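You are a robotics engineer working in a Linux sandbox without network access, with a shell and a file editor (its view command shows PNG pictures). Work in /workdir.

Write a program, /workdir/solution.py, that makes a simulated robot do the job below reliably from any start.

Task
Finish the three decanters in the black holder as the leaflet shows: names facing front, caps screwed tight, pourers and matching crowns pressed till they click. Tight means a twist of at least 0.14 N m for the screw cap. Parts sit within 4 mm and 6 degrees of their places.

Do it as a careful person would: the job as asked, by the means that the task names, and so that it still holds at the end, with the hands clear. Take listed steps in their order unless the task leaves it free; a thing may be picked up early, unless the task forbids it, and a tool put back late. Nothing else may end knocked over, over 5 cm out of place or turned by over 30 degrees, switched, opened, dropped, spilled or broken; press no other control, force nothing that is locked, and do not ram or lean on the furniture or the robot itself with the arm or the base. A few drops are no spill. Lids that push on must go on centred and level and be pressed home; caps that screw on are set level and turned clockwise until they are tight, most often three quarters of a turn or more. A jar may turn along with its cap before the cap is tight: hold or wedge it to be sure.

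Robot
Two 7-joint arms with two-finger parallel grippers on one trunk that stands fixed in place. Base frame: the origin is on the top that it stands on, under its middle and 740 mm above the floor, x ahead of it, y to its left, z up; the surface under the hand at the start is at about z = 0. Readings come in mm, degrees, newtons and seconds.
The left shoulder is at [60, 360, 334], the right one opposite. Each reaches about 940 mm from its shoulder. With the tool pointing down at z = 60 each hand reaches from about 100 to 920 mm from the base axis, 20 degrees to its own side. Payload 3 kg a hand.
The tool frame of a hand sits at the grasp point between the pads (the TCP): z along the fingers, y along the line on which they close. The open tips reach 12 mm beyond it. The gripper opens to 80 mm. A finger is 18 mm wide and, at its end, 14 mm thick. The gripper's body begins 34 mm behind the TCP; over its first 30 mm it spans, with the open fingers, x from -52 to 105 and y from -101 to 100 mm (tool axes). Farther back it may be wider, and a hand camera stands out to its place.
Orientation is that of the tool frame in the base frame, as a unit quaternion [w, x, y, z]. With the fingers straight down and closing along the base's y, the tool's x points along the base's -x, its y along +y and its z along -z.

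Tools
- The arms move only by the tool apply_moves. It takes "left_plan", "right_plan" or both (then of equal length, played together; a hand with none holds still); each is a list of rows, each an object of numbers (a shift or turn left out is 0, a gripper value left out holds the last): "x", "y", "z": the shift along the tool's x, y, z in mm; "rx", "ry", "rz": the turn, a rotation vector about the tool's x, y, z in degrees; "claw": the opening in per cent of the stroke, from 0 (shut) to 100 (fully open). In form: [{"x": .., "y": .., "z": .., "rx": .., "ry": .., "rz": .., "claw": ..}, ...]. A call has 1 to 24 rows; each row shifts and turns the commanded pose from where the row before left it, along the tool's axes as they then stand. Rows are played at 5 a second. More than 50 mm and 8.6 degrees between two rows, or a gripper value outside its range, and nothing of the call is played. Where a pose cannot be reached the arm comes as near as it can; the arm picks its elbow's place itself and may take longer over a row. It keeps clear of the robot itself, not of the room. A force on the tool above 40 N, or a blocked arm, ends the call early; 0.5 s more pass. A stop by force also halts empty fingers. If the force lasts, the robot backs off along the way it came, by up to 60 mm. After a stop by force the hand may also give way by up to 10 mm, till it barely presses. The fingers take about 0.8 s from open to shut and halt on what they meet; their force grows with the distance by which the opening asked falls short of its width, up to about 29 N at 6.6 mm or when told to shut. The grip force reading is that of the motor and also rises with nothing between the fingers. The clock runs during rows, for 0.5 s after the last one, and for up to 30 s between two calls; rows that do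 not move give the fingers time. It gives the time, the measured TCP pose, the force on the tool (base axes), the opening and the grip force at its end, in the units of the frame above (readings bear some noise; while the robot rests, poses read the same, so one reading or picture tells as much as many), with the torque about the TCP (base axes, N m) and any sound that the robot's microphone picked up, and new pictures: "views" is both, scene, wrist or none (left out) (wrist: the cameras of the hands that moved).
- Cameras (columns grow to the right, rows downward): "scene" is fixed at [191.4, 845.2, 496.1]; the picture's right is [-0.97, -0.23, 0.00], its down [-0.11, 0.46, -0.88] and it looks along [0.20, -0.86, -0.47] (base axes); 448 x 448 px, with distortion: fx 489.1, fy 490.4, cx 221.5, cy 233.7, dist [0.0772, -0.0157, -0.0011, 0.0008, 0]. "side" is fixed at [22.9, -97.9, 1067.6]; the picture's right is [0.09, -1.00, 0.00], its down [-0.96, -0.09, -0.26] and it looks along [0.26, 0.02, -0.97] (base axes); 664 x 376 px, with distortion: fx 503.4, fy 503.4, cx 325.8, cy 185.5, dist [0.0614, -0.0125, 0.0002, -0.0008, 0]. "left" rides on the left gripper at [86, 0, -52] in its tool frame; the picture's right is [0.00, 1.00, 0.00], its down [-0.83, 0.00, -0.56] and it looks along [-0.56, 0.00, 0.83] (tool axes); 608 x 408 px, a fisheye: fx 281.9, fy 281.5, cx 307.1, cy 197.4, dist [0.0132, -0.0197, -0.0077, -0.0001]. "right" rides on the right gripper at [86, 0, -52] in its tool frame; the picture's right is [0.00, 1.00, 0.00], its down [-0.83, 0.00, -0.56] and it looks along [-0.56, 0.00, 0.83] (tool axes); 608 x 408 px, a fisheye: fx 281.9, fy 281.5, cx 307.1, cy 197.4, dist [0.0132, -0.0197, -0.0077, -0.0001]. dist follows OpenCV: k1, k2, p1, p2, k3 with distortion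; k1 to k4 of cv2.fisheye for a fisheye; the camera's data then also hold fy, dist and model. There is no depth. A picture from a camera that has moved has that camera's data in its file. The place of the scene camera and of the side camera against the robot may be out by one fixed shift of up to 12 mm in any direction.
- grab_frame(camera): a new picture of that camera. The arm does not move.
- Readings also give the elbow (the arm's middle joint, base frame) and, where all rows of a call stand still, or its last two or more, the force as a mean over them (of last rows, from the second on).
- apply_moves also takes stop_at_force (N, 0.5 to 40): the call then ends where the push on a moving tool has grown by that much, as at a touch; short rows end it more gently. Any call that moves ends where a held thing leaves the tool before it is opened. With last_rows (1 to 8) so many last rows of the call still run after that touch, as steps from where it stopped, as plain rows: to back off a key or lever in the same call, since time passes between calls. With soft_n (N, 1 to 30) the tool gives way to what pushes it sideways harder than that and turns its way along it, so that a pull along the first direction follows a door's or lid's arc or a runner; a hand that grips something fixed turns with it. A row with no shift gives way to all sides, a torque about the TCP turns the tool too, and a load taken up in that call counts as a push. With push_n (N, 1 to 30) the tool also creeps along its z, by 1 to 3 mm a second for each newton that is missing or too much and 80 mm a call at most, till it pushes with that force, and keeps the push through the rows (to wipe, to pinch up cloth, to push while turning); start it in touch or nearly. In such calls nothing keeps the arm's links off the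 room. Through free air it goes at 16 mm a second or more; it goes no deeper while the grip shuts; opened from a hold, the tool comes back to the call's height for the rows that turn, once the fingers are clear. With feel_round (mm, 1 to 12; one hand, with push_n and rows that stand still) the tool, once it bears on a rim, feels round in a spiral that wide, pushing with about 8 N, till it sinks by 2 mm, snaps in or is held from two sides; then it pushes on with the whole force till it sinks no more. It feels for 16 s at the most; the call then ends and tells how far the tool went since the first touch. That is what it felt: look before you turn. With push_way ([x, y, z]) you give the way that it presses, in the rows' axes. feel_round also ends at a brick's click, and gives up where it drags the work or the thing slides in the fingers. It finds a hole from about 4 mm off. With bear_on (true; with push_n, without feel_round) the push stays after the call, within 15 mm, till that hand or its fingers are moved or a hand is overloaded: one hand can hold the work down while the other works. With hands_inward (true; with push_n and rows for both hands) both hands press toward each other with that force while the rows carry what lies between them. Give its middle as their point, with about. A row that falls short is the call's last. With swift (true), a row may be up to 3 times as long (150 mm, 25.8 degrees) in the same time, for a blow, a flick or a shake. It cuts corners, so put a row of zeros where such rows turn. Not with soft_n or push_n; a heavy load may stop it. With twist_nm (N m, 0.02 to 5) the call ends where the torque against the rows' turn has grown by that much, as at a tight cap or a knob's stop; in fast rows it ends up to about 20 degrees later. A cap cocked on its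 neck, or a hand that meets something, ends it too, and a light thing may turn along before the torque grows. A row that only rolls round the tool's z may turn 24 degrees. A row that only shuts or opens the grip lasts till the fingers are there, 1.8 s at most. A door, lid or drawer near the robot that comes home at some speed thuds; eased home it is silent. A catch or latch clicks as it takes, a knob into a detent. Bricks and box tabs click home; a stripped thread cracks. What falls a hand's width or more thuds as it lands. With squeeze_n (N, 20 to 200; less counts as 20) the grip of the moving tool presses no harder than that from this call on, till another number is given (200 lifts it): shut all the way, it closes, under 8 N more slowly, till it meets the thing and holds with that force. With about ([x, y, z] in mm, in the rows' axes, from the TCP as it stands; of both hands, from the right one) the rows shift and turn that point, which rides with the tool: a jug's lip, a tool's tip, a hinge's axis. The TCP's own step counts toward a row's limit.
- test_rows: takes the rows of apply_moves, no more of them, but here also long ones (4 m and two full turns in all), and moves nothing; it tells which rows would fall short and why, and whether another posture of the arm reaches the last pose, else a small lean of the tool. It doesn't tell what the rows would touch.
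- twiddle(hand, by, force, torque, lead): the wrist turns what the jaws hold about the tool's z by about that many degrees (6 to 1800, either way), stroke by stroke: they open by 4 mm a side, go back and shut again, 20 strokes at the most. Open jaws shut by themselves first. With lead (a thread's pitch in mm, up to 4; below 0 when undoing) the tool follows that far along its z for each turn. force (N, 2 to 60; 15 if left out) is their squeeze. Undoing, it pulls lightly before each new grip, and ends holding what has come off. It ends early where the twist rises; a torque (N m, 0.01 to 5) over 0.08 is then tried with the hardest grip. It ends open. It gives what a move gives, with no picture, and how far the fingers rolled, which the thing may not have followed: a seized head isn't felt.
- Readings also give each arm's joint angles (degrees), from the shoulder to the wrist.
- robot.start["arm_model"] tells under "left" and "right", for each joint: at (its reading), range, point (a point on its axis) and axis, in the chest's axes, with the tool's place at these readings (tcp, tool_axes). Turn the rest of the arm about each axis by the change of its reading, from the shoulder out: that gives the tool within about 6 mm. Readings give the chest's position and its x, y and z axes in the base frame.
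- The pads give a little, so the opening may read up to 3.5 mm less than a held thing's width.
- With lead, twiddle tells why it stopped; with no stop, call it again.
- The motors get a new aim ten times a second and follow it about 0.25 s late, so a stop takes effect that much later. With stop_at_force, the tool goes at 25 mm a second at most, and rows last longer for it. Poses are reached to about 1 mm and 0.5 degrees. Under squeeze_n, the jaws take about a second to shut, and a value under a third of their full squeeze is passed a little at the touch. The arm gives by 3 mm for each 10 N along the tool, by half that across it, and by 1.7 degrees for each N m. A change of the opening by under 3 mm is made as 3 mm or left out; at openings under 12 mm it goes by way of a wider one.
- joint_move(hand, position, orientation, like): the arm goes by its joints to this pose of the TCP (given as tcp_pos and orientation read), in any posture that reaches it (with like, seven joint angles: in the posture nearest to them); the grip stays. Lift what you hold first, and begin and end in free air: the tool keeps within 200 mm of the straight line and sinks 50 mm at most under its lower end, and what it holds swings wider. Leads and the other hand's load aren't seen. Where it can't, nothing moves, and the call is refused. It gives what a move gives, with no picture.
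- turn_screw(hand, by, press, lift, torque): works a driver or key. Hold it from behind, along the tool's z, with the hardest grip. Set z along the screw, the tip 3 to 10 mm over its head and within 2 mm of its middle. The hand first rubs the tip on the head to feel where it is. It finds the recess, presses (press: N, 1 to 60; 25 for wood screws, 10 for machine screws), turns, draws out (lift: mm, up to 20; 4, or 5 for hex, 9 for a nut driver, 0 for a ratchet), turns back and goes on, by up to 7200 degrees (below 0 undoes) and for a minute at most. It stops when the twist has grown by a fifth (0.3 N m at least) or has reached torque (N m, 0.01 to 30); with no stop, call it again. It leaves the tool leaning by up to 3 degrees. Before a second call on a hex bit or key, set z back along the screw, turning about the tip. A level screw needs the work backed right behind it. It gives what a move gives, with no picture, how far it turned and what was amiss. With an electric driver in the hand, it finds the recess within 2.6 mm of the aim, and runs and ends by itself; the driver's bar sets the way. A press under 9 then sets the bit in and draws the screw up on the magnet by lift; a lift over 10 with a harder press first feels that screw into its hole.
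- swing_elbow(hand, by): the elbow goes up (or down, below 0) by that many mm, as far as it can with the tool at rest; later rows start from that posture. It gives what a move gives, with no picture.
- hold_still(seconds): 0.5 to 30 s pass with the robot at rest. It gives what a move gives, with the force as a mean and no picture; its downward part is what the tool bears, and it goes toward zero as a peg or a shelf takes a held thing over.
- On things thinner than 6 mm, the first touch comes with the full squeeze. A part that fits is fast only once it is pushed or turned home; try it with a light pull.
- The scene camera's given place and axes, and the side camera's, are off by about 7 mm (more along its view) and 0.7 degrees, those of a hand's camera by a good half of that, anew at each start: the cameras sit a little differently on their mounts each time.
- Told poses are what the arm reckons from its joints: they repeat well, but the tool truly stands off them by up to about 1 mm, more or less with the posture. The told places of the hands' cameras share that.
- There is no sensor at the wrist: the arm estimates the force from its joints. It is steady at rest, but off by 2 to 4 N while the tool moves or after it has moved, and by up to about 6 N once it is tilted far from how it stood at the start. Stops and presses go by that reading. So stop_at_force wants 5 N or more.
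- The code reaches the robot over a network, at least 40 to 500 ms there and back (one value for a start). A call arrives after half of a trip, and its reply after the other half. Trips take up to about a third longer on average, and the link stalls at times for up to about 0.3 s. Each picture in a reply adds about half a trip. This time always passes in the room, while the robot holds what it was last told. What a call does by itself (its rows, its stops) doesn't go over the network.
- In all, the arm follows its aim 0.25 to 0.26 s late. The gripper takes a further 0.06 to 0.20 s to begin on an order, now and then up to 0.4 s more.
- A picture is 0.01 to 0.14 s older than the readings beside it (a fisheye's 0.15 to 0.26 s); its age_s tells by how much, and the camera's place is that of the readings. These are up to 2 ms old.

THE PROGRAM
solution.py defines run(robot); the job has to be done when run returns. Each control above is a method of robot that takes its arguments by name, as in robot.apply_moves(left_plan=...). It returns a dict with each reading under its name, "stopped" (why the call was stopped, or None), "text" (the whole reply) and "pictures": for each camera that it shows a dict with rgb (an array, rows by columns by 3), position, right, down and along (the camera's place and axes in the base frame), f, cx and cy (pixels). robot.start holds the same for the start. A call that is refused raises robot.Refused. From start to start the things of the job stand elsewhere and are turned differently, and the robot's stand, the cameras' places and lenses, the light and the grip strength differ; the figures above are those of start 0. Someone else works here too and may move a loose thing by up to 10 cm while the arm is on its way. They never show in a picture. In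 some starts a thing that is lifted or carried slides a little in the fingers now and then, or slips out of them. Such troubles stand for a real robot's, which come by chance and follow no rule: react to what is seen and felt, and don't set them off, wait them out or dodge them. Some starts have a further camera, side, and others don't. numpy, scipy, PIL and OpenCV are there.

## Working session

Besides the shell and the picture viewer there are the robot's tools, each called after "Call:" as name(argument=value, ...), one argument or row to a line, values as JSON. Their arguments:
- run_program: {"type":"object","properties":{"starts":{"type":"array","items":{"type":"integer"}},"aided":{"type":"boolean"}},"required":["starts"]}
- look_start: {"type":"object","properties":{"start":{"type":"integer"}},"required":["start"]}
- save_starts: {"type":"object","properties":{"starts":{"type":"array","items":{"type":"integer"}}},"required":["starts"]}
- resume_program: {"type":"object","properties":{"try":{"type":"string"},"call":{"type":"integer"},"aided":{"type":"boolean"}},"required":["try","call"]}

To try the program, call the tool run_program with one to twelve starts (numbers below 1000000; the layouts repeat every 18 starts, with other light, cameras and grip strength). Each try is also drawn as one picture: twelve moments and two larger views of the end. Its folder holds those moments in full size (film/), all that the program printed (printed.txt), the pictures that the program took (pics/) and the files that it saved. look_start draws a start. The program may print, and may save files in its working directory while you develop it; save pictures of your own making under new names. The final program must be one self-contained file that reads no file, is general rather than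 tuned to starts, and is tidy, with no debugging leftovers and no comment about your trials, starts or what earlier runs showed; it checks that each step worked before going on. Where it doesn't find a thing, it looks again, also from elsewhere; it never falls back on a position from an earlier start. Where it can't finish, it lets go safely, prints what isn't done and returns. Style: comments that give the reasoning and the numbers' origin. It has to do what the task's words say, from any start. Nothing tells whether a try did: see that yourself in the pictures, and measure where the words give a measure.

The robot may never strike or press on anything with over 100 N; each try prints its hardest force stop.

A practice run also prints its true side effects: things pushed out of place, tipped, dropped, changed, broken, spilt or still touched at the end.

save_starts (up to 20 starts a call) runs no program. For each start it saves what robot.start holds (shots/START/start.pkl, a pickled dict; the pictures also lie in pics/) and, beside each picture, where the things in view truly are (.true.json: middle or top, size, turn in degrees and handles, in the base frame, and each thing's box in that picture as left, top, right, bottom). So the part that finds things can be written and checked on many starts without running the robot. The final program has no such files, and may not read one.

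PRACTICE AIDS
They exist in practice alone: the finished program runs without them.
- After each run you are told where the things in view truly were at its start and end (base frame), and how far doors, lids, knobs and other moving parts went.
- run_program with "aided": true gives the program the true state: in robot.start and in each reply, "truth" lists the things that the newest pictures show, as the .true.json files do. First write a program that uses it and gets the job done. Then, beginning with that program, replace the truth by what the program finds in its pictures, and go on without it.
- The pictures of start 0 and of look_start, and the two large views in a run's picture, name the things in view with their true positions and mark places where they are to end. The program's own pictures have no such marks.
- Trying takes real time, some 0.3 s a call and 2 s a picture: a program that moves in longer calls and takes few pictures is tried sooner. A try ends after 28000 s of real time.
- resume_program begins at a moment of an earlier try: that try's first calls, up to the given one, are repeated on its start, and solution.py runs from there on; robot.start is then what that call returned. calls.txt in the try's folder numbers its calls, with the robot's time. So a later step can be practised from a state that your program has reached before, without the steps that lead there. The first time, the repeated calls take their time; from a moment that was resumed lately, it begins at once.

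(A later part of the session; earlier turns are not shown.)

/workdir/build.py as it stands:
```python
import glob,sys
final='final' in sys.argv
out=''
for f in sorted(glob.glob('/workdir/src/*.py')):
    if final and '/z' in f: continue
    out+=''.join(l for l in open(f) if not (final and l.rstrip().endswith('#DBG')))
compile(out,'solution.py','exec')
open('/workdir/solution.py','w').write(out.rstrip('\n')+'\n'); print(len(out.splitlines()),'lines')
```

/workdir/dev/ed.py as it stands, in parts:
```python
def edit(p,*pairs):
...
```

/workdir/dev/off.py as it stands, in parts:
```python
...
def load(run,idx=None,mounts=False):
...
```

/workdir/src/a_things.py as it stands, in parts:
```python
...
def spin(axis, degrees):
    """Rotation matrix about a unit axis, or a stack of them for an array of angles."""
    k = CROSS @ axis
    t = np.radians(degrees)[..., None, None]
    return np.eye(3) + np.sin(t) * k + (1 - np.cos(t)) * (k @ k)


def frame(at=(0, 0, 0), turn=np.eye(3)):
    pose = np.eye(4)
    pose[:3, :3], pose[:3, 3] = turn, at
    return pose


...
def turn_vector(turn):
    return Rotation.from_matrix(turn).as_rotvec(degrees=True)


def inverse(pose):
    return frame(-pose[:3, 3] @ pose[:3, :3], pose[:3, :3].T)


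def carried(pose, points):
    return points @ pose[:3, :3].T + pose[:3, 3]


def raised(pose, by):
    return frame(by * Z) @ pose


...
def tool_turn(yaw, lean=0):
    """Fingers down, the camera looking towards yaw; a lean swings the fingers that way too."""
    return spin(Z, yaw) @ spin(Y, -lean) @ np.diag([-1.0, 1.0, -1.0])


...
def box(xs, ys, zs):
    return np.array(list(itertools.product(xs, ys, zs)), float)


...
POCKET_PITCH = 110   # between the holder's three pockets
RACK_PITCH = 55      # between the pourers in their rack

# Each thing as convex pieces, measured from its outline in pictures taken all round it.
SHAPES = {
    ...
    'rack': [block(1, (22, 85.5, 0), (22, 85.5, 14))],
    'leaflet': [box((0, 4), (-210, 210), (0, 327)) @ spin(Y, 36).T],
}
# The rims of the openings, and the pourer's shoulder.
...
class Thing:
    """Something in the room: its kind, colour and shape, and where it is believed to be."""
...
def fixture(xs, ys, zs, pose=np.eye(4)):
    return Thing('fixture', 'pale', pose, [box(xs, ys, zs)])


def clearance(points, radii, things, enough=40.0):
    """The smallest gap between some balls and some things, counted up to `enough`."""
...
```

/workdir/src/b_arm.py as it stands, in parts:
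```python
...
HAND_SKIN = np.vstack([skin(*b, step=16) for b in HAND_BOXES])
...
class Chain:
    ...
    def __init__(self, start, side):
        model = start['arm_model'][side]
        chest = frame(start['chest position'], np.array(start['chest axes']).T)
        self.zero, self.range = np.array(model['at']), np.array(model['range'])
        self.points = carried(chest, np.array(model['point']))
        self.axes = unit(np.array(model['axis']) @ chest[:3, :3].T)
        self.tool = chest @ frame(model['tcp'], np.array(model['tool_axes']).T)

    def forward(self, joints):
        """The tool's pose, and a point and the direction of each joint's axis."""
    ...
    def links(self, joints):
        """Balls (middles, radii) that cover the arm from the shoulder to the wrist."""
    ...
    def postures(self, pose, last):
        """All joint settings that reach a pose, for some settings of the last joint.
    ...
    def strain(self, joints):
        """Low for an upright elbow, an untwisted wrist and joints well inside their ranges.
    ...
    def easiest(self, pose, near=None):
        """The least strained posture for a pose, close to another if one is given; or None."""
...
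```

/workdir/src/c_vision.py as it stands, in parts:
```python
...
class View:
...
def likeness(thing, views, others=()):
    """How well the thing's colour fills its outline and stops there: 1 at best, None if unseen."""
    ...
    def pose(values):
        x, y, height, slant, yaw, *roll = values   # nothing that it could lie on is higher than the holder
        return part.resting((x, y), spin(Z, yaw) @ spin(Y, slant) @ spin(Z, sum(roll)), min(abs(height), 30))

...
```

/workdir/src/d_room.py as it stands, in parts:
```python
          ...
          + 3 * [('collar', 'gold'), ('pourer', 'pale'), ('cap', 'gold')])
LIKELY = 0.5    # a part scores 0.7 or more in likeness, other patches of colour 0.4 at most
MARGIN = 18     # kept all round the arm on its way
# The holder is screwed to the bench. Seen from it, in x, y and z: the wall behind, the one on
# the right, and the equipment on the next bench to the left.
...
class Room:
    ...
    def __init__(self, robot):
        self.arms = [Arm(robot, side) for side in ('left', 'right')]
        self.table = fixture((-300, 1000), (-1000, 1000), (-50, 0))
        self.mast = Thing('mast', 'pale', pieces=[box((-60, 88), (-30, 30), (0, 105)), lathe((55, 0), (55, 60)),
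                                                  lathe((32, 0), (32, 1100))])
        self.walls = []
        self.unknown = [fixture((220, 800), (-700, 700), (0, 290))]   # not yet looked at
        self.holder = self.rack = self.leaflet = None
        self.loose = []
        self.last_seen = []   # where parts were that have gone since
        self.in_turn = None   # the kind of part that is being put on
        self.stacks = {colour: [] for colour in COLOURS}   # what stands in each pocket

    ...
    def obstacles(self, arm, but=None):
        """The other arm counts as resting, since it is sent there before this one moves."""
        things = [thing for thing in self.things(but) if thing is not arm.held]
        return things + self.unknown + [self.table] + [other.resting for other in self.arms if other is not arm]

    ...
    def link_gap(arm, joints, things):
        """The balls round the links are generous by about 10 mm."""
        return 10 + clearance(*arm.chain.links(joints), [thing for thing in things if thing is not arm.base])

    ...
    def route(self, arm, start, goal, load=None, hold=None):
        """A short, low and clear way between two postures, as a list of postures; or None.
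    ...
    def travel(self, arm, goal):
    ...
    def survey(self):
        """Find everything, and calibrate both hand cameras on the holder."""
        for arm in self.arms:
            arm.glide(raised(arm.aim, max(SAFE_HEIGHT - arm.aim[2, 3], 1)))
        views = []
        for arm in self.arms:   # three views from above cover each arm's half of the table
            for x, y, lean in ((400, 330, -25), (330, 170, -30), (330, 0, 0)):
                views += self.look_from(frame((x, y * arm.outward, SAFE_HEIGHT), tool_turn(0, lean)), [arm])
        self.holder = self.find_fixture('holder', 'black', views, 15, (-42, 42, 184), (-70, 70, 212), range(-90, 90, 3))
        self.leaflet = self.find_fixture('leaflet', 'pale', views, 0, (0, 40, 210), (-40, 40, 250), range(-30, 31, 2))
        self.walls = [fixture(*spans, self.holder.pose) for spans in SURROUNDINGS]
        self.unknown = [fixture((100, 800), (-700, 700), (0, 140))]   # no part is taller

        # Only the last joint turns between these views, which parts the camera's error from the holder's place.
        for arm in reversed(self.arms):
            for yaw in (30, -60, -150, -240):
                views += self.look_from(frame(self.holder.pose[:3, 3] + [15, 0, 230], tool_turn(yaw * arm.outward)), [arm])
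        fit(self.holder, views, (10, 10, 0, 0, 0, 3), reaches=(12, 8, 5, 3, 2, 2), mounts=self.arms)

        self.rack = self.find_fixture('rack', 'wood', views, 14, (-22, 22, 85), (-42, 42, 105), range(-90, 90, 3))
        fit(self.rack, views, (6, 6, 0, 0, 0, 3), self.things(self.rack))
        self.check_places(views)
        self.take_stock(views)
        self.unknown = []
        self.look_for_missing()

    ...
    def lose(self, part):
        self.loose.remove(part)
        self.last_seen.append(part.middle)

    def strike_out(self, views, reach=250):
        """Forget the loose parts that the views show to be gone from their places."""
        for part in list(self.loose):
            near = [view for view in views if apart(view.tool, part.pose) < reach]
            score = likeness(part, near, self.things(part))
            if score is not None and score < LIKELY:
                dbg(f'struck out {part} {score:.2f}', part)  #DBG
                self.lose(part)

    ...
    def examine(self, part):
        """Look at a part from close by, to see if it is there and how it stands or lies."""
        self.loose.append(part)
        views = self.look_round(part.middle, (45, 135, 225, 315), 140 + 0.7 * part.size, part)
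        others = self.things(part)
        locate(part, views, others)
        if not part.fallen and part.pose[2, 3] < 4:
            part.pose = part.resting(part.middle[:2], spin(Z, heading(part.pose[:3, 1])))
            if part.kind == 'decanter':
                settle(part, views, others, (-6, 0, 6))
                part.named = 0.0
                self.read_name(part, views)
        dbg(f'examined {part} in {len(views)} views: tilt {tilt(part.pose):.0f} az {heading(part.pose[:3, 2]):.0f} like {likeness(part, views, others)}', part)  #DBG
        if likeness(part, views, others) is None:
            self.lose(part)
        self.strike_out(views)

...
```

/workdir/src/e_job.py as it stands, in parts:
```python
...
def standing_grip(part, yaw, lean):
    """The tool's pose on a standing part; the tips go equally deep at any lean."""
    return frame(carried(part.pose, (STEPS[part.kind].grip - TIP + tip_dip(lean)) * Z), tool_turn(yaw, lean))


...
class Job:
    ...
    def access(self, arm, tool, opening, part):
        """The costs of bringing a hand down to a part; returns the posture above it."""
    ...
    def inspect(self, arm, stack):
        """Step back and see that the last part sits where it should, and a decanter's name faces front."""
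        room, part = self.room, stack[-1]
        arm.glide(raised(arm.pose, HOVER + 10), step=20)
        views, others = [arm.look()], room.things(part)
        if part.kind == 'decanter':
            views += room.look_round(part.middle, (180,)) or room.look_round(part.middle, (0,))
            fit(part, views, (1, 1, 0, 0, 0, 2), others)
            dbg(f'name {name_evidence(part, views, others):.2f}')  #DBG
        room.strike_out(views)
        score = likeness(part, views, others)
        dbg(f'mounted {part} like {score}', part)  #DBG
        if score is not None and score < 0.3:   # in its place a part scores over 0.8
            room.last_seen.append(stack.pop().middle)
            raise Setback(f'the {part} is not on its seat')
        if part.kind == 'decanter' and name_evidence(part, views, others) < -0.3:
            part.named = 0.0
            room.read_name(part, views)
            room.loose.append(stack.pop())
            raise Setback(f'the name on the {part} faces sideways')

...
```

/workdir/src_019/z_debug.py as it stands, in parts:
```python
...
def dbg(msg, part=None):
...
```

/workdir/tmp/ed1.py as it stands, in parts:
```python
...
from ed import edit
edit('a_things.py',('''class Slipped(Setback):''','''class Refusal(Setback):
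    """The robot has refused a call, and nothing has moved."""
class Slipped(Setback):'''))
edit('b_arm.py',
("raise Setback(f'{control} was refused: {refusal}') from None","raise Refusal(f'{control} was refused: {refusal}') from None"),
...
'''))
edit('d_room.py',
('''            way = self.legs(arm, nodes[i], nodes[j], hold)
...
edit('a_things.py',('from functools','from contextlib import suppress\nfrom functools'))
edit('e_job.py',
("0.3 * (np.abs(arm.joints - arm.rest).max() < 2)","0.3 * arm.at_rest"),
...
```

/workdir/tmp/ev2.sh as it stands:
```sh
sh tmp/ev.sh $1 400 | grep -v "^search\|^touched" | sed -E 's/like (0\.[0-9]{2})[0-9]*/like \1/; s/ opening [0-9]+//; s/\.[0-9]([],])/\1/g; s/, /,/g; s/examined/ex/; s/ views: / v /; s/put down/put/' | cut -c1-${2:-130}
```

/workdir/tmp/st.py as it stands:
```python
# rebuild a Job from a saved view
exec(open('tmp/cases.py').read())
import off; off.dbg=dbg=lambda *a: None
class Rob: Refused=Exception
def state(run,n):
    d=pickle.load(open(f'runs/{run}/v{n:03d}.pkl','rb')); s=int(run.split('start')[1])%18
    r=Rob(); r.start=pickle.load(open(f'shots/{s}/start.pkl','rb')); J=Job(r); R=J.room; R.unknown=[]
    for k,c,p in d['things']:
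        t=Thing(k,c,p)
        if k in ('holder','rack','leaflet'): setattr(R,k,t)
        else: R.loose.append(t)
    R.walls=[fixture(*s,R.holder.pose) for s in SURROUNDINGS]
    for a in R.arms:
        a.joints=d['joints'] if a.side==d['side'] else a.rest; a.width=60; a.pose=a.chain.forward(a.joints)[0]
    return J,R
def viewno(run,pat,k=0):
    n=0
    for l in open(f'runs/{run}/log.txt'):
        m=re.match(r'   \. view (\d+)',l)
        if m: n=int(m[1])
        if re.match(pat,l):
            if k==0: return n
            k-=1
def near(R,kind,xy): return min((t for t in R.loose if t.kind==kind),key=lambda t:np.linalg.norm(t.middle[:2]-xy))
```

View /workdir/runs/022_start27/pics/000_scene.png

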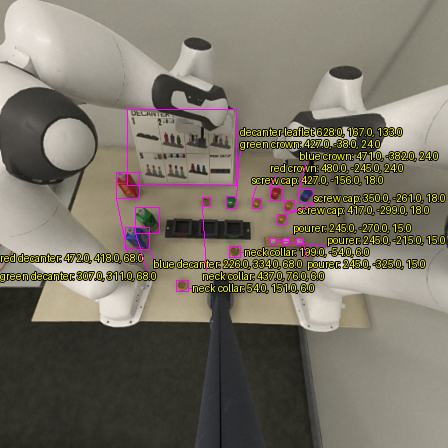

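View /workdir/runs/022_start27/pics/000_side.png

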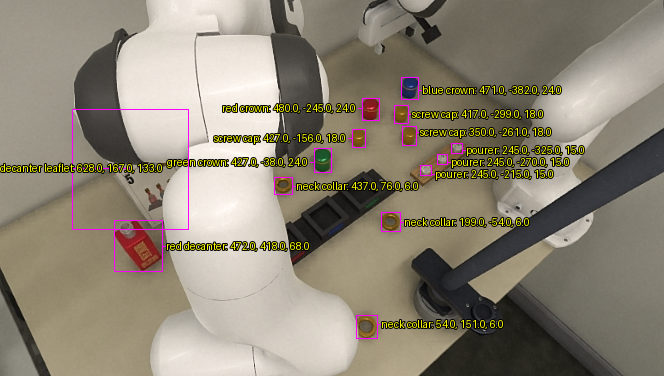

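```bash
cd /workdir; cat > tmp/e2.py <<'EOF'
import sys; sys.path.insert(0,'dev'); from ed import edit
edit('a_things.py',
("    'leaflet': [box((0, 4), (-210, 210), (0, 327)) @ spin(Y, 36).T],\n", "    'leaflet': [box((0, 150), (-210, 210), (0, 327))],   # with the stand behind it\n"),
("RACK_PITCH = 55      # between the pourers in their rack\n", "RACK_PITCH = 55      # between the pourers in their rack\nLEAFLET_LEAN = 36    # back from the upright\n"),
)
edit('b_arm.py',
("        self.zero, self.range = np.array(model['at']), np.array(model['range'])\n",
 "        self.zero, self.range = np.array(model['at']), np.array(model['range'])\n        self.range[3, 1] -= 5   # with the elbow bent all the way, the wrist meets the arm's own column\n"),
)
edit('d_room.py',
("        self.walls = [fixture(*spans", "        self.leaflet.pose = self.leaflet.pose @ frame(turn=spin(Y, LEAFLET_LEAN))\n        self.walls = [fixture(*spans"),
("        self.walls = []\n", "        self.walls = [fixture((-300, 800), (-600, -540), (0, 1500))]   # the nearest that the right one may be\n"),
("LIKELY = 0.5    # a part scores 0.7 or more in likeness, other patches of colour 0.4 at most\n",
 "LIKELY = 0.5    # a part scores 0.7 or more in likeness, other patches of colour 0.4 at most\nGONE = 0.3      # a part scores 0.45 even in a poor view, the bare place 0.2 at most\n"),
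("score is not None and score < LIKELY:\n                dbg(f'struck", "score is not None and score < GONE:\n                dbg(f'struck"),
("""        if likeness(part, views, others) is None:
            self.lose(part)
""", """        if (likeness(part, views, others) or 0) < LIKELY:
            self.lose(part)
"""),
)
edit('e_job.py', ("score < 0.3:   # in its place a part scores over 0.8", "score < GONE:"))
EOF
python3 tmp/e2.py; grep -h "struck out" runs/0{1[5-9],2}*/log.txt | sed -E 's/\.[0-9]([],])/\1/g' | cut -c1-120 | head -40
cat > src/zz_test.py <<'EOF'


def run(robot):
    job = Job(robot); room = job.room
    room.survey()
    part = min(room.loose, key=lambda p: p.pose[0, 3])
    out = []
    for arm in room.arms[::-1]:
        for yaw0 in (0, 60, 120, 180, 240, 300):
            for z, dx in itertools.product((200, 300, 420), (0, 60, 120)):
                j = arm.chain.easiest(frame((54 + dx, 151, z), tool_turn(yaw0)))
                if j is not None and arm.chain.strain(j)[0] < 8 and room.link_gap(arm, j, room.obstacles(arm)) > 15 and clearance(carried(arm.chain.forward(j)[0], HAND_SKIN), 0, room.obstacles(arm)) > 15 and room.route(arm, arm.joints, j): break
            else: print('none', arm.side, yaw0); continue
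            try: room.travel(arm, j)
            except Setback as e: print(arm.side, yaw0, e); continue
            print(arm.side, yaw0, z, dx)
            for yaw, lean in itertools.product(range(yaw0 - 30, yaw0 + 30, 10), (-30, -20, -10, 0, 10, 20, 30)):
                tool = standing_grip(part, yaw, lean)
                rows, at = [], arm.aim
                for goal in (raised(tool, 65), tool):
                    d = inverse(at) @ goal; at = goal
                    rows.append(dict(zip(('x', 'y', 'z', 'rx', 'ry', 'rz'), np.r_[d[:3, 3], turn_vector(d[:3, :3])].tolist())))
                r = robot.test_rows(**{f'{arm.side}_plan': rows})
                out.append(dict(side=arm.side, tool=tool, yaw=yaw, lean=lean, near=arm.joints, text=r['text']))
    pickle.dump(out, open('tests.pkl', 'wb'))
EOF
python3 build.py
```

```text
struck out cap 0.43 | at [387, 20, 17] true [369, -262, 18] yaw -91.0 tilt 0
struck out cap 0.48 | at [390, 23, 17] true [369, -262, 18] yaw -91.0 tilt 0
struck out green crown 0.44 | at [391, -191, 23] true [395, -190, 21] yaw -28.0 tilt 90
struck out green crown 0.46 | at [429, -200, 23] true [430, -193, 24] yaw -139.0 tilt 0
struck out pourer 0.00 | at [363, -484, 11] true [364, -570, 12] yaw 85.0 tilt 90
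struck out green crown 0.48 | at [463, -26, 21] true [463, -26, 21] yaw 155.0 tilt 90
struck out pourer 0.00 | at [465, 539, 13] true [512, 576, 7] yaw -176.0 tilt 93
struck out pourer 0.00 | at [495, 440, 12] true [535, 404, 11] yaw 17.0 tilt 68
struck out pourer 0.00 | at [454, 405, 17] true [455, 405, 13] yaw -128.0 tilt 0
struck out pourer 0.01 | at [455, 405, 17] true [455, 405, 13] yaw -128.0 tilt 0
struck out pourer 0.01 | at [455, 405, 17] true [455, 405, 13] yaw -128.0 tilt 0
struck out green decanter 0.47 | at [297, 188, 29] yaw -113.0 true [296, 188, 33] yaw -61.0 tilt 90
struck out green decanter 0.48 | at [297, 189, 29] yaw -113.1 true [296, 188, 33] yaw -61.0 tilt 90
struck out green decanter 0.10 | at [296, 188, 28] yaw -113.2 true [296, 188, 33] yaw -61.0 tilt 90
struck out green decanter 0.27 | at [296, 188, 29] yaw -113.9 true [296, 188, 33] yaw -61.0 tilt 90
struck out green decanter 0.47 | at [297, 188, 29] yaw -113.7 true [296, 188, 33] yaw -61.0 tilt 90
struck out green decanter 0.22 | at [297, 189, 30] yaw -114.5 true [296, 188, 33] yaw -61.0 tilt 90
struck out green decanter 0.31 | at [296, 188, 29] yaw -114.2 true [296, 188, 33] yaw -61.0 tilt 90
struck out green decanter 0.47 | at [296, 188, 29] yaw -114.2 true [296, 188, 33] yaw -61.0 tilt 90
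struck out green decanter 0.33 | at [297, 189, 30] yaw -113.5 true [296, 188, 33] yaw -61.0 tilt 90
struck out green decanter 0.49 | at [296, 189, 29] yaw -114.4 true [296, 188, 33] yaw -61.0 tilt 90
struck out green decanter 0.44 | at [297, 188, 30] yaw -114.5 true [296, 188, 33] yaw -61.0 tilt 90
struck out green decanter 0.46 | at [297, 188, 29] yaw -114.1 true [296, 188, 33] yaw -61.0 tilt 90
struck out green decanter 0.47 | at [296, 188, 29] yaw -114.0 true [296, 188, 33] yaw -61.0 tilt 90
struck out green decanter 0.35 | at [296, 189, 29] yaw -113.3 true [296, 188, 33] yaw -61.0 tilt 90
struck out green decanter 0.46 | at [296, 188, 29] yaw -113.3 true [296, 188, 33] yaw -61.0 tilt 90
struck out green decanter 0.46 | at [297, 188, 29] yaw -113.7 true [296, 188, 33] yaw -61.0 tilt 90
struck out green decanter 0.45 | at [297, 188, 29] yaw -114.1 true [296, 188, 33] yaw -61.0 tilt 90
struck out green decanter 0.45 | at [297, 189, 29] yaw -113.8 true [296, 188, 33] yaw -61.0 tilt 90
struck out green decanter 0.45 | at [297, 188, 29] yaw -113.9 true [296, 188, 33] yaw -61.0 tilt 90
struck out green decanter 0.45 | at [297, 188, 29] yaw -113.8 true [296, 188, 33] yaw -61.0 tilt 90
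struck out green decanter 0.42 | at [297, 188, 28] yaw -113.8 true [296, 188, 33] yaw -61.0 tilt 90
struck out green decanter 0.42 | at [296, 187, 29] yaw -114.1 true [296, 188, 33] yaw -61.0 tilt 90
struck out green decanter 0.41 | at [297, 188, 30] yaw -114.4 true [296, 188, 33] yaw -61.0 tilt 90
struck out green decanter 0.44 | at [297, 189, 28] yaw -112.7 true [296, 188, 33] yaw -61.0 tilt 90
struck out green decanter 0.50 | at [296, 189, 29] yaw -113.5 true [296, 188, 33] yaw -61.0 tilt 90
struck out green decanter 0.45 | at [297, 189, 29] yaw -114.2 true [296, 188, 33] yaw -61.0 tilt 90
struck out green decanter 0.48 | at [297, 189, 29] yaw -113.0 true [296, 188, 33] yaw -61.0 tilt 90
struck out green decanter 0.35 | at [297, 189, 29] yaw -113.5 true [296, 188, 33] yaw -61.0 tilt 90
struck out green decanter 0.48 | at [297, 188, 29] yaw -113.2 true [296, 188, 33] yaw -61.0 tilt 90
1729 lines
```

Call:
run_program(
  starts=[27],
  aided=true,
)

```text
start 27: the program ran to its end; ended at 154 s after 360 calls; force stops 0; side effects: none; picture: runs/023_start27/film.png
truly, at the start (base frame, mm): red decanter middle [472.0, 418.0, 68.0], turned -88.0 degrees; neck collar middle [54.0, 151.0, 6.0], turned 153.0 degrees; blue decanter middle [226.0, 334.0, 68.0], turned 176.0 degrees; neck collar middle [199.0, -54.0, 6.0], turned 36.0 degrees; green decanter middle [307.0, 311.0, 68.0], turned -127.0 degrees; neck collar middle [437.0, 76.0, 6.0], turned 104.0 degrees; pourer middle [245.0, -215.0, 15.0], turned -90.0 degrees; screw cap middle [427.0, -156.0, 18.0], turned -56.0 degrees; red crown middle [480.0, -245.0, 24.0], turned -85.0 degrees; pourer middle [245.0, -270.0, 15.0], turned -90.0 degrees; screw cap middle [417.0, -299.0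, 18.0], turned -120.0 degrees; blue crown middle [471.0, -382.0, 24.0], turned -54.0 degrees; pourer middle [245.0, -325.0, 15.0], turned -90.0 degrees; screw cap middle [350.0, -261.0, 18.0], turned -54.0 degrees; green crown middle [427.0, -38.0, 24.0], turned -81.0 degrees; decanter leaflet middle [628.0, 167.0, 133.0], turned -89.0 degrees
truly, at the end (base frame, mm): red decanter middle [472.0, 418.0, 68.0], turned -88.0 degrees; neck collar middle [54.0, 151.0, 6.0], turned 153.0 degrees; blue decanter middle [226.0, 334.0, 68.0], turned 176.0 degrees; neck collar middle [199.0, -54.0, 6.0], turned 36.0 degrees; green decanter middle [307.0, 311.0, 68.0], turned -127.0 degrees; neck collar middle [437.0, 76.0, 6.0], turned 104.0 degrees; pourer middle [245.0, -215.0, 15.0], turned -90.0 degrees; screw cap middle [427.0, -156.0, 18.0], turned -56.0 degrees; red crown middle [480.0, -245.0, 24.0], turned -85.0 degrees; pourer middle [245.0, -270.0, 15.0], turned -90.0 degrees; screw cap middle [417.0, -299.0, 18.0], turned -120.0 degrees; blue crown middle [471.0, -382.0, 24.0], turned -54.0 degrees; pourer middle [245.0, -325.0, 15.0], turned -90.0 degrees; screw cap middle [350.0, -261.0, 18.0], turned -54.0 degrees; green crown middle [427.0, -38.0, 24.0], turned -81.0 degrees
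none right 0
none right 60
right 120 200 120
none right 180
none right 240
none right 300
left 0 300 120
left 60 300 120
left 120 300 120
left 180 300 120
left 240 300 120
left 300 300 120
```

```bash
cd /workdir; cat > tmp/t13.py <<'EOF'
exec(open('tmp/st.py').read())
import glob
n=len(glob.glob('runs/023_start27/v*.pkl')); print(n)
J,R=state('020_start27',127)
for t in R.loose:
    if t.kind=='collar' and t.pose[0,3]<100: part=t
R.leaflet.pose=R.leaflet.pose@frame(turn=spin(Y,36))
T=pickle.load(open('runs/023_start27/tests.pkl','rb'))
def code(t):
    s=t['text']
    return 'O' if 'every row' in s else 'a' if 'another posture' in s else 'B' if "robot's body" in s else 'A' if 'other arm' in s else 'J'
rows={}
for t in T: rows.setdefault((t['side'],t['yaw']),[]).append(t)
for (side,yaw),ts in rows.items():
    arm=R.arms[side=='right']; s=''
    for t in ts:
        cost=0; g=J.access(arm,t['tool'],62,part)
        for c in g:
            cost+=c
            if cost==np.inf: break
        s+=f' {code(t)}{min(cost,99):3.0f}'
    print(side[0],f'{yaw:4d}',s)
arm=R.arms[1]
for yaw in range(0,360,20):
    s=''
    for lean in range(-30,31,10):
        cost=0
        for c in J.access(arm,standing_grip(part,yaw,lean),62,part):
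            cost+=c
            if cost==np.inf: break
        s+=f' {min(cost,99):4.0f}'
    print('r',yaw,s)
EOF
python3 tmp/t13.py
```

```text
14
r   90  A 99 A 99 a 99 O 99 O 99 B 99 B 99
r  100  A 99 a 99 a 99 O 99 O 99 O 99 O 99
r  110  A 99 a 99 a 99 O 99 O 99 O 99 O 99
r  120  A 99 a 99 a 99 O 99 O 99 O 99 O 99
r  130  A 99 A 99 a 99 O 99 O 99 O 99 O 99
r  140  A 99 A 99 a 99 O 99 O 99 O 99 O 99
l  -30  O 99 a 99 a 99 a 99 a 99 a 99 J 99
l  -20  O 99 a 99 a 99 a 99 a 99 a 99 a 99
l  -10  a 18 a 99 a 99 a 99 a 99 a 99 a 99
l    0  a 10 a 11 a 99 a 99 a 99 a 99 a 99
l   10  a 10 a 10 a 99 a 99 a 99 a 99 a 99
l   20  J 16 a 12 a 99 a 99 a 99 a 99 a 99
l   30  J 99 J 14 a 17 a 99 a 99 a 99 a 99
l   40  J 99 J 99 a 14 a 99 a 99 a 99 O 99
l   50  J 99 a 99 a 15 a 99 a 99 J 99 B 99
l   60  J 99 a 99 a 15 a 99 a 99 J 99 B 99
l   70  J 99 a 99 a 16 a 99 a 99 B 99 B 99
l   80  J 99 a 99 a 99 a 99 a 99 J 99 B 99
l   90  J 99 a 99 a 99 a 99 B 99 B 99 B 99
l  100  J 99 a 99 a 99 a 99 B 99 a 99 O 99
l  110  J 99 a 99 a 99 a 99 a 99 a 99 O 99
l  120  a 99 a 99 a 99 a 99 a 11 a 99 O 99
l  130  a 99 a 99 a 99 a 99 a 18 a 99 a 99
l  140  J 99 a 99 a 99 a 99 a 99 O 99 a 99
l  150  B 99 B 99 a 99 a 99 a 99 a 99 O 99
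l  160  B 99 B 99 a 99 a 99 a 99 a 99 O 99
l  170  a 99 a 99 a 99 a 99 a 99 a 99 a 99
l  180  a 99 a 99 a 99 a 99 a 99 a 11 a 99
l  190  a 99 a 99 a 99 a 99 a 11 J 10 J 99
l  200  a 99 a 99 a 99 a 99 a 99 J 12 J 99
l  210  a 99 a 99 a 99 a 99 a 19 a 14 J 99
l  220  O 99 a 99 a 99 a 99 a 14 a 99 J 99
l  230  B 99 a 99 a 99 a 99 a 15 a 99 a 99
l  240  B 99 a 99 a 99 a 99 a 15 a 99 J 99
l  250  B 99 O 99 a 99 a 99 J 99 J 99 J 99
l  260  O 99 O 99 a 99 J 99 J 99 J 99 J 99
l  270  O 99 O 99 a 99 J 99 B 99 J 99 B 99
l  280  O 99 a 99 a 99 J 99 B 99 J 99 B 99
l  290  O 99 a 99 a 99 a 99 B 99 J 99 B 99
l  300  O 99 a 99 a 99 a 99 a 99 J 99 B 99
l  310  a 99 a 99 a 99 a 99 a 99 B 99 J 99
l  320  a 99 O 99 a 99 a 99 a 99 J 99 J 99
r 0     2    9   99   99   99   99   99
r 20     2    2   99   99   99   99   99
r 40    99   99   99   99   99   99   99
r 60    99   99   99   99   99   99   99
r 80    99   99   99   99   99   99   99
r 100    99   99   99   99   99   99   99
r 120    99   99   99   99   99   99   99
r 140    99   99   99   99   99   99   99
r 160    99   99   99   99   99   99   99
r 180    99   99   99   99   99    9   99
r 200    99   99   99   99   99    2   99
r 220    99   99   99   99   99   99   99
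r 240    99   99   99   99   99   99   99
r 260    99   99   99   99   99   99   99
r 280    99   99   99   99   99   99   99
r 300    99   99   99   99   99   99   99
r 320    99   99   99   99   99   99   99
r 340    99   99   99   99   99   99   99
```

```bash
cd /workdir; cat > tmp/t14.py <<'EOF'
exec(open('tmp/st.py').read())
J,R=state('020_start27',127)
for t in R.loose:
    if t.kind=='collar' and t.pose[0,3]<100: part=t
arm=R.arms[1]; L=R.arms[0]
def rep(j):
    tool=arm.chain.forward(j)[0]; hand=carried(tool,HAND_SKIN); m,r=arm.chain.links(j)
    pieces=[Thing('x',pieces=[p]) for p in R.mast.pieces]
    return ' '.join(f'{n} {clearance(hand,0,[t],200):.0f}/{clearance(m,r,[t],200):.0f}' for n,t in zip(('bracket','foot','pole','base','rest'),pieces+[L.base,L.resting]))+f' strain {arm.chain.strain(j)[0]:.1f}'
j=np.array([61, 28, 25, 129, 11, 35, 54.]); print(arm.chain.forward(j)[0][:3,3].round(),rep(j))
for yaw,lean in ((20,-20),(0,-30),(120,0),(120,10),(120,20),(90,0),(90,20),(100,30),(120,-10),(140,0)):
    tool=standing_grip(part,yaw,lean); j=arm.chain.easiest(tool)
    print(yaw,lean,j.round().astype(int).tolist(),rep(j))
    P=arm.chain.postures(tool,np.arange(*arm.chain.range[6],3.0)); g=np.array([R.link_gap(arm,q,R.obstacles(arm,part)) for q in P]); s=arm.chain.strain(P)
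    ok=g>20
    if ok.any(): q=P[ok][s[ok].argmin()]; print('      best',q.round().astype(int).tolist(),rep(q))
EOF
python3 tmp/t14.py; grep -n "joint" runs/023_start27/log.txt | grep " r " | tail -5 | cut -c1-150
```

```text
[ 54. 147.  59.] bracket 16/101 foot 51/153 pole 57/4 base 19/69 rest 62/20 strain 0.2
20 -20 [62, 35, 23, 127, 9, 30, 55] bracket 18/71 foot 35/123 pole 58/11 base 17/67 rest 91/33 strain 0.1
      best [62, 35, 24, 127, 8, 30, 55] bracket 18/71 foot 35/123 pole 58/12 base 17/67 rest 91/33 strain 0.1
0 -30 [41, 42, 40, 130, 8, 24, 67] bracket 17/60 foot 12/115 pole 35/29 base 20/97 rest 88/82 strain 0.4
      best [41, 42, 40, 130, 9, 24, 67] bracket 17/60 foot 12/115 pole 35/30 base 20/97 rest 88/81 strain 0.4
120 0 [91, 30, 0, 133, 0, 17, -29] bracket 18/56 foot 23/99 pole 25/-59 base 51/83 rest 99/34 strain 0.0
120 10 [78, 31, 11, 138, 1, 4, -34] bracket 13/36 foot 15/89 pole 7/-61 base 65/105 rest 111/67 strain 0.0
      best [27, 53, 53, 129, -82, 31, 22] bracket 13/36 foot 15/81 pole 8/11 base 65/105 rest 111/67 strain 3.3
120 20 [64, 34, 22, 141, -3, -9, -37] bracket -2/24 foot 7/79 pole -0/-72 base 72/127 rest 127/104 strain 0.1
      best [63, 36, 14, 134, -63, -7, 16] bracket -2/11 foot 7/59 pole -0/15 base 72/127 rest 127/104 strain 1.6
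90 0 [91, 30, 0, 133, 0, 17, 1] bracket 12/56 foot 0/99 pole 23/-59 base 67/83 rest 119/34 strain 0.0
90 20 [91, 33, 0, 142, 0, -15, 1] bracket -14/16 foot -11/61 pole 8/-84 base 92/134 rest 148/115 strain 0.2
100 30 [76, 37, 12, 144, -1, -30, -15] bracket -22/-6 foot 6/42 pole -15/-67 base 101/159 rest 161/153 strain 4.5
120 -10 [98, 32, -6, 127, -3, 31, -25] bracket 25/69 foot 29/109 pole 42/-58 base 26/45 rest 106/9 strain 0.0
140 0 [91, 30, 0, 133, 0, 17, -49] bracket 23/56 foot -1/99 pole 22/-59 base 28/83 rest 98/34 strain 0.0
27:   . #37 51 r joint   at [439.9, -359.6, 784.4] j [-1, -37, 1, 99, 1, 77, 0] F [0.3, -0.6, 1.5] T [0.19, 0.31, 0.11] w 80.0  
57:   . #53 102 r joint   at [484.9, -20.1, 507.5] j [37, -15, 2, 116, 1, 59, -22] F [0.3, -1.2, 0.1] T [0.21, 0.18, 0.17] w 80.0  
58:   . #54 104 r joint   at [173.8, 150.6, 199.2] j [79, 7, -1, 132, 0, 42, -43] F [0.2, -0.2, 2.1] T [0.14, 0.08, 0.03] w 80.0  
59:   . #55 110 r joint   at [484.5, -21.0, 508.2] j [38, -15, 0, 116, 1, 60, -22] F [-0.1, 0.6, 1.9] T [0.09, 0.3, -0.03] w 80.0  
60:   . #56 112 r joint   at [439.7, -360.2, 783.8] j [0, -37, 0, 100, 0, 77, 0] F [0.5, 0.1, 1.5] T [0.31, 0.4, 0.03] w 80.0  
```

```bash
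cd /workdir; cat > src/zz_test.py <<'EOF'


def run(robot):
    job = Job(robot); room = job.room
    room.survey()
    part = min(room.loose, key=lambda p: p.pose[0, 3])
    out = []
    for arm, yaw0, lean0 in ((room.arms[1], 10, -25), (room.arms[1], 195, 20), (room.arms[0], 5, -25), (room.arms[0], 190, 15)):
            j = arm.chain.easiest(raised(standing_grip(part, yaw0, lean0), 65))
            try: room.travel(arm, j)
            except Setback as e: print(arm.side, yaw0, e); continue
            print(arm.side, yaw0, arm.joints)
            for yaw, lean in itertools.product(range(yaw0 - 20, yaw0 + 21, 5), range(lean0 - 15, lean0 + 16, 5)):
                tool = standing_grip(part, yaw, lean)
                rows, at = [], arm.aim
                for goal in (raised(tool, 65), tool):
                    d = inverse(at) @ goal; at = goal
                    rows.append(dict(zip(('x', 'y', 'z', 'rx', 'ry', 'rz'), np.r_[d[:3, 3], turn_vector(d[:3, :3])].tolist())))
                r = robot.test_rows(**{f'{arm.side}_plan': rows})
                out.append(dict(side=arm.side, tool=tool, yaw=yaw, lean=lean, near=arm.joints, text=r['text']))
    pickle.dump(out, open('tests.pkl', 'wb'))
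EOF
python3 build.py
```

```text
1725 lines
```

Call:
run_program(
  starts=[27],
  aided=true,
)

```text
start 27: the program ran to its end; ended at 150 s after 256 calls; force stops 0; side effects: none; picture: runs/024_start27/film.png
truly, at the start (base frame, mm): red decanter middle [472.0, 418.0, 68.0], turned -88.0 degrees; neck collar middle [54.0, 151.0, 6.0], turned 153.0 degrees; blue decanter middle [226.0, 334.0, 68.0], turned 176.0 degrees; neck collar middle [199.0, -54.0, 6.0], turned 36.0 degrees; green decanter middle [307.0, 311.0, 68.0], turned -127.0 degrees; neck collar middle [437.0, 76.0, 6.0], turned 104.0 degrees; pourer middle [245.0, -215.0, 15.0], turned -90.0 degrees; screw cap middle [427.0, -156.0, 18.0], turned -56.0 degrees; red crown middle [480.0, -245.0, 24.0], turned -85.0 degrees; pourer middle [245.0, -270.0, 15.0], turned -90.0 degrees; screw cap middle [417.0, -299.0, 18.0], turned -120.0 degrees; blue crown middle [471.0, -382.0, 24.0], turned -54.0 degrees; pourer middle [245.0, -325.0, 15.0], turned -90.0 degrees; screw cap middle [350.0, -261.0, 18.0], turned -54.0 degrees; green crown middle [427.0, -38.0, 24.0], turned -81.0 degrees; decanter leaflet middle [628.0, 167.0, 133.0], turned -89.0 degrees
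truly, at the end (base frame, mm): red decanter middle [472.0, 418.0, 68.0], turned -88.0 degrees; neck collar middle [54.0, 151.0, 6.0], turned 153.0 degrees; blue decanter middle [226.0, 334.0, 68.0], turned 176.0 degrees; neck collar middle [199.0, -54.0, 6.0], turned 36.0 degrees; green decanter middle [307.0, 311.0, 68.0], turned -127.0 degrees; neck collar middle [437.0, 76.0, 6.0], turned 104.0 degrees; pourer middle [245.0, -215.0, 15.0], turned -90.0 degrees; screw cap middle [427.0, -156.0, 18.0], turned -56.0 degrees; red crown middle [480.0, -245.0, 24.0], turned -85.0 degrees; pourer middle [245.0, -270.0, 15.0], turned -90.0 degrees; screw cap middle [417.0, -299.0, 18.0], turned -120.0 degrees; blue crown middle [471.0, -382.0, 24.0], turned -54.0 degrees; pourer middle [245.0, -325.0, 15.0], turned -90.0 degrees; screw cap middle [350.0, -261.0, 18.0], turned -54.0 degrees; green crown middle [427.0, -38.0, 24.0], turned -81.0 degrees
right 10 joint_move was refused: it found no way there; nothing moved
right 195 [  59.4   24.9   26.8  130.1   13.7   35.2 -122. ]
left 5 [  29.9   18.1   22.6  160.5 -138.7  -21.6 -163.9]
left 190 [  51.     9.4    7.7  164.8 -131.9  -17.3   21.3]
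```

```bash
cd /workdir; cat > tmp/t15.py <<'EOF'
exec(open('tmp/st.py').read())
J,R=state('020_start27',127)
R.leaflet.pose=R.leaflet.pose@frame(turn=spin(Y,36))
for t in R.loose:
    if t.kind=='collar' and t.pose[0,3]<100: part=t
T=pickle.load(open('runs/024_start27/tests.pkl','rb'))
def code(t):
    s=t['text']
    return 'O ' if 'every row' in s else ('B' if "robot's body" in s else 'A' if 'other arm' in s else 'J')+('+' if 'another posture' in s else '-')
rows={}
for t in T: rows.setdefault((t['side'],t['yaw']),[]).append(t)
pole=Thing('x',pieces=[R.mast.pieces[2]])
for (side,yaw),ts in rows.items():
    arm=R.arms[side=='right']; s=''
    for t in ts:
        j=arm.chain.easiest(t['tool'],t['near']); a=arm.chain.easiest(raised(t['tool'],65),t['near'])
        if side=='right': s+=f" {code(t)}{clearance(*arm.chain.links(j),[pole],99):3.0f}/{clearance(*arm.chain.links(a),[pole],99):3.0f}/{clearance(carried(t['tool'],HAND_SKIN),0,[R.arms[0].base],99):2.0f}"
        else: s+=f" {code(t)}{-1 if j is None else j[3]:4.0f}/{clearance(carried(t['tool'],HAND_SKIN),0,[R.arms[0].base],99):3.0f}"
    print(side[0],f'{yaw:4d}',ts[0]['lean'],s)
EOF
python3 tmp/t15.py; grep -n "joint" runs/024_start27/log.txt | tail -12 | cut -c1-150
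```

```text
r  175 5  O -44/-51/25 O -30/-41/25 O -18/-27/25 O  -2/-12/25 O  14/  4/24 O  29/ 21/24 O  46/ 37/23
r  180 5  O -42/-50/25 O -28/-39/23 O -15/-24/23 O   1/ -8/22 O  18/  8/21 O  35/ 25/19 O  52/ 42/17
r  185 5  O -39/-49/24 O -27/-36/22 O -13/-21/20 O   4/ -5/17 O  21/ 12/15 O  39/ 29/13 O  56/ 47/11
r  190 5  O -38/-48/23 O -25/-34/22 O -11/-19/20 O   7/ -2/17 O  24/ 15/14 O  42/ 33/11 O  60/ 51/ 9
r  195 5  O -38/-47/21 O -24/-33/20 O  -8/-17/20 O   9/  1/17 B- 27/ 18/14 B- 45/ 36/11 B- 63/ 53/ 7
r  200 5  O -37/-46/21 O -22/-31/18 O  -7/-15/17 B- 11/  3/16 B- 30/ 21/14 B- 48/ 38/11 B- 66/ 55/ 7
r  205 5  O -36/-45/21 O -21/-30/18 O  -5/-13/14 B- 13/  5/12 B- 31/ 22/11 B- 50/ 38/10 B- 68/ 55/ 7
r  210 5  O -36/-44/20 O -20/-29/17 O  -4/-12/14 B- 14/  6/ 8 B- 33/ 22/ 6 B- 52/ 38/ 6 B- 69/ 55/ 3
r  215 5  O -35/-44/19 O -19/-27/14 O  -2/-10/ 9 B- 15/  6/ 6 B- 34/ 22/ 4 B- 51/ 38/-0 B- 68/ 55/ 1
l  -15 -40  J+ 140/ 34 O  145/ 33 O  148/ 32 O  151/ 29 O  155/ 27 O  157/ 26 O  159/ 25
l  -10 -40  O  144/ 28 O  147/ 28 O  150/ 27 O  153/ 26 O  156/ 26 O  158/ 25 O  160/ 24
l   -5 -40  O  146/ 22 O  149/ 23 O  152/ 24 O  155/ 24 O  158/ 25 O  159/ 25 O  161/ 25
l    0 -40  O  148/ 16 O  151/ 17 O  155/ 19 O  157/ 21 O  159/ 22 O  160/ 23 O  161/ 23
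l    5 -40  O  151/  9 O  154/ 11 O  157/ 13 O  158/ 15 O  160/ 17 O  161/ 20 O  162/ 22
l   10 -40  O  153/  6 O  156/  9 O  158/ 11 O  159/ 14 O  160/ 17 O  161/ 20 O  162/ 22
l   15 -40  B- 155/  5 B- 158/  7 B- 159/ 11 B- 160/ 14 O  161/ 17 O  162/ 20 O  163/ 20
l   20 -40  B- 157/  4 B- 159/  7 B- 160/ 11 B- 161/ 14 B- 162/ 16 O  163/ 17 O  163/ 18
l   25 -40  B- 159/  4 B- 160/  7 B- 161/ 10 B- 162/ 11 B- 163/ 12 O  163/ 14 O  163/ 18
l  170 0  O  162/ 23 O  161/ 24 O  160/ 24 O  159/ 25 O  157/ 26 O  154/ 26 O  151/ 27
l  175 0  O  163/ 25 O  161/ 25 O  160/ 25 O  159/ 25 O  158/ 25 O  156/ 24 O  153/ 24
l  180 0  O  163/ 26 O  162/ 25 O  161/ 23 O  160/ 23 O  159/ 22 O  158/ 21 O  155/ 19
l  185 0  O  163/ 26 O  162/ 24 O  161/ 22 O  160/ 20 O  160/ 17 O  159/ 15 O  157/ 13
l  190 0  O  163/ 23 O  162/ 23 O  161/ 22 B- 161/ 20 B- 160/ 17 B- 159/ 14 B- 159/ 11
l  195 0  O  163/ 23 O  162/ 21 O  162/ 20 B- 161/ 20 B- 161/ 17 B- 160/ 14 B- 159/ 11
l  200 0  O  164/ 23 O  163/ 21 O  162/ 18 O  162/ 17 B- 162/ 16 B- 161/ 14 B- 160/ 11
l  205 0  O  164/ 25 O  163/ 21 O  163/ 18 O  163/ 14 B- 163/ 12 B- 162/ 11 B- 161/ 10
l  210 0  O  164/ 26 O  163/ 20 O  163/ 17 O  164/ 14 B+ 164/  8 B- 163/  6 B- 162/  6
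59:   . #55 111 r joint   at [163.0, 97.7, 105.9] j [49, 17, 23, 135, 18, 43, -45] F [0.0, -1.4, 1.7] T [0.25, -0.1, 0.17] w 80.0  
60:   . #56 114 r joint   at [53.6, 150.5, 81.7] j [59, 25, 27, 130, 14, 35, -122] F [0.3, -0.4, 0.5] T [0.19, 0.02, 0.05] w 80.0  
61:   . #57 121 r joint   at [245.3, 22.5, 129.8] j [42, 8, 18, 142, 16, 46, -148] F [-1.4, 0.6, 0.1] T [0.03, 0.03, 0.03] w 80.0  
62:   . #58 123 r joint   at [501.8, -79.5, 450.1] j [25, -14, 5, 120, 8, 62, -73] F [-0.3, 1.0, -0.3] T [0.05, 0.02, -0.06] w 80.0  
63:   . #59 126 r joint   at [439.2, -360.6, 783.9] j [0, -37, 0, 100, 0, 77, 0] F [0.9, -0.1, 1.3] T [0.18, 0.31, 0.09] w 80.0  
64:   . #60 128 l joint   at [580.5, 286.0, 656.4] j [6, -25, 7, 115, -35, 51, -40] F [-0.3, -0.4, -1.8] T [0.23, 0.02, 0.22] w 80.0  
65:   . #61 129 l joint   at [581.6, 91.1, 455.4] j [13, -14, 14, 130, -71, 24, -78] F [0.0, -0.6, -1.3] T [0.26, 0.18, 0.25] w 80.0  
66:   . #62 131 l joint   at [348.7, -13.7, 209.4] j [20, -2, 21, 146, -105, -2, -119] F [-1.3, -0.3, -1.0] T [-0.01, -0.04, 0.13] w 80.0  
67:   . #63 133 l joint   at [54.0, 151.1, 116.6] j [25, 10, 30, 161, -142, -28, -156] F [-0.5, 2.4, -0.8] T [-0.25, 0.0, 0.09] w 80.0  
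68:   . #64 134 l joint   at [53.7, 150.8, 82.0] j [30, 18, 23, 160, -139, -22, -164] F [-1.8, -1.4, -0.4] T [-0.01, -0.19, 0.06] w 80.0  
69:   . #65 142 l joint   at [54.0, 152.3, 79.8] j [39, 14, 17, 163, -136, -19, -71] F [-0.9, 0.0, -0.3] T [0.01, -0.05, -0.04] w 80.0  
70:   . #66 145 l joint   at [54.1, 150.8, 81.1] j [51, 9, 8, 165, -132, -17, 21] F [-1.4, 0.5, -1.1] T [-0.08, -0.03, 0.07] w 80.0  {'LIKE': [47.0, 9
```

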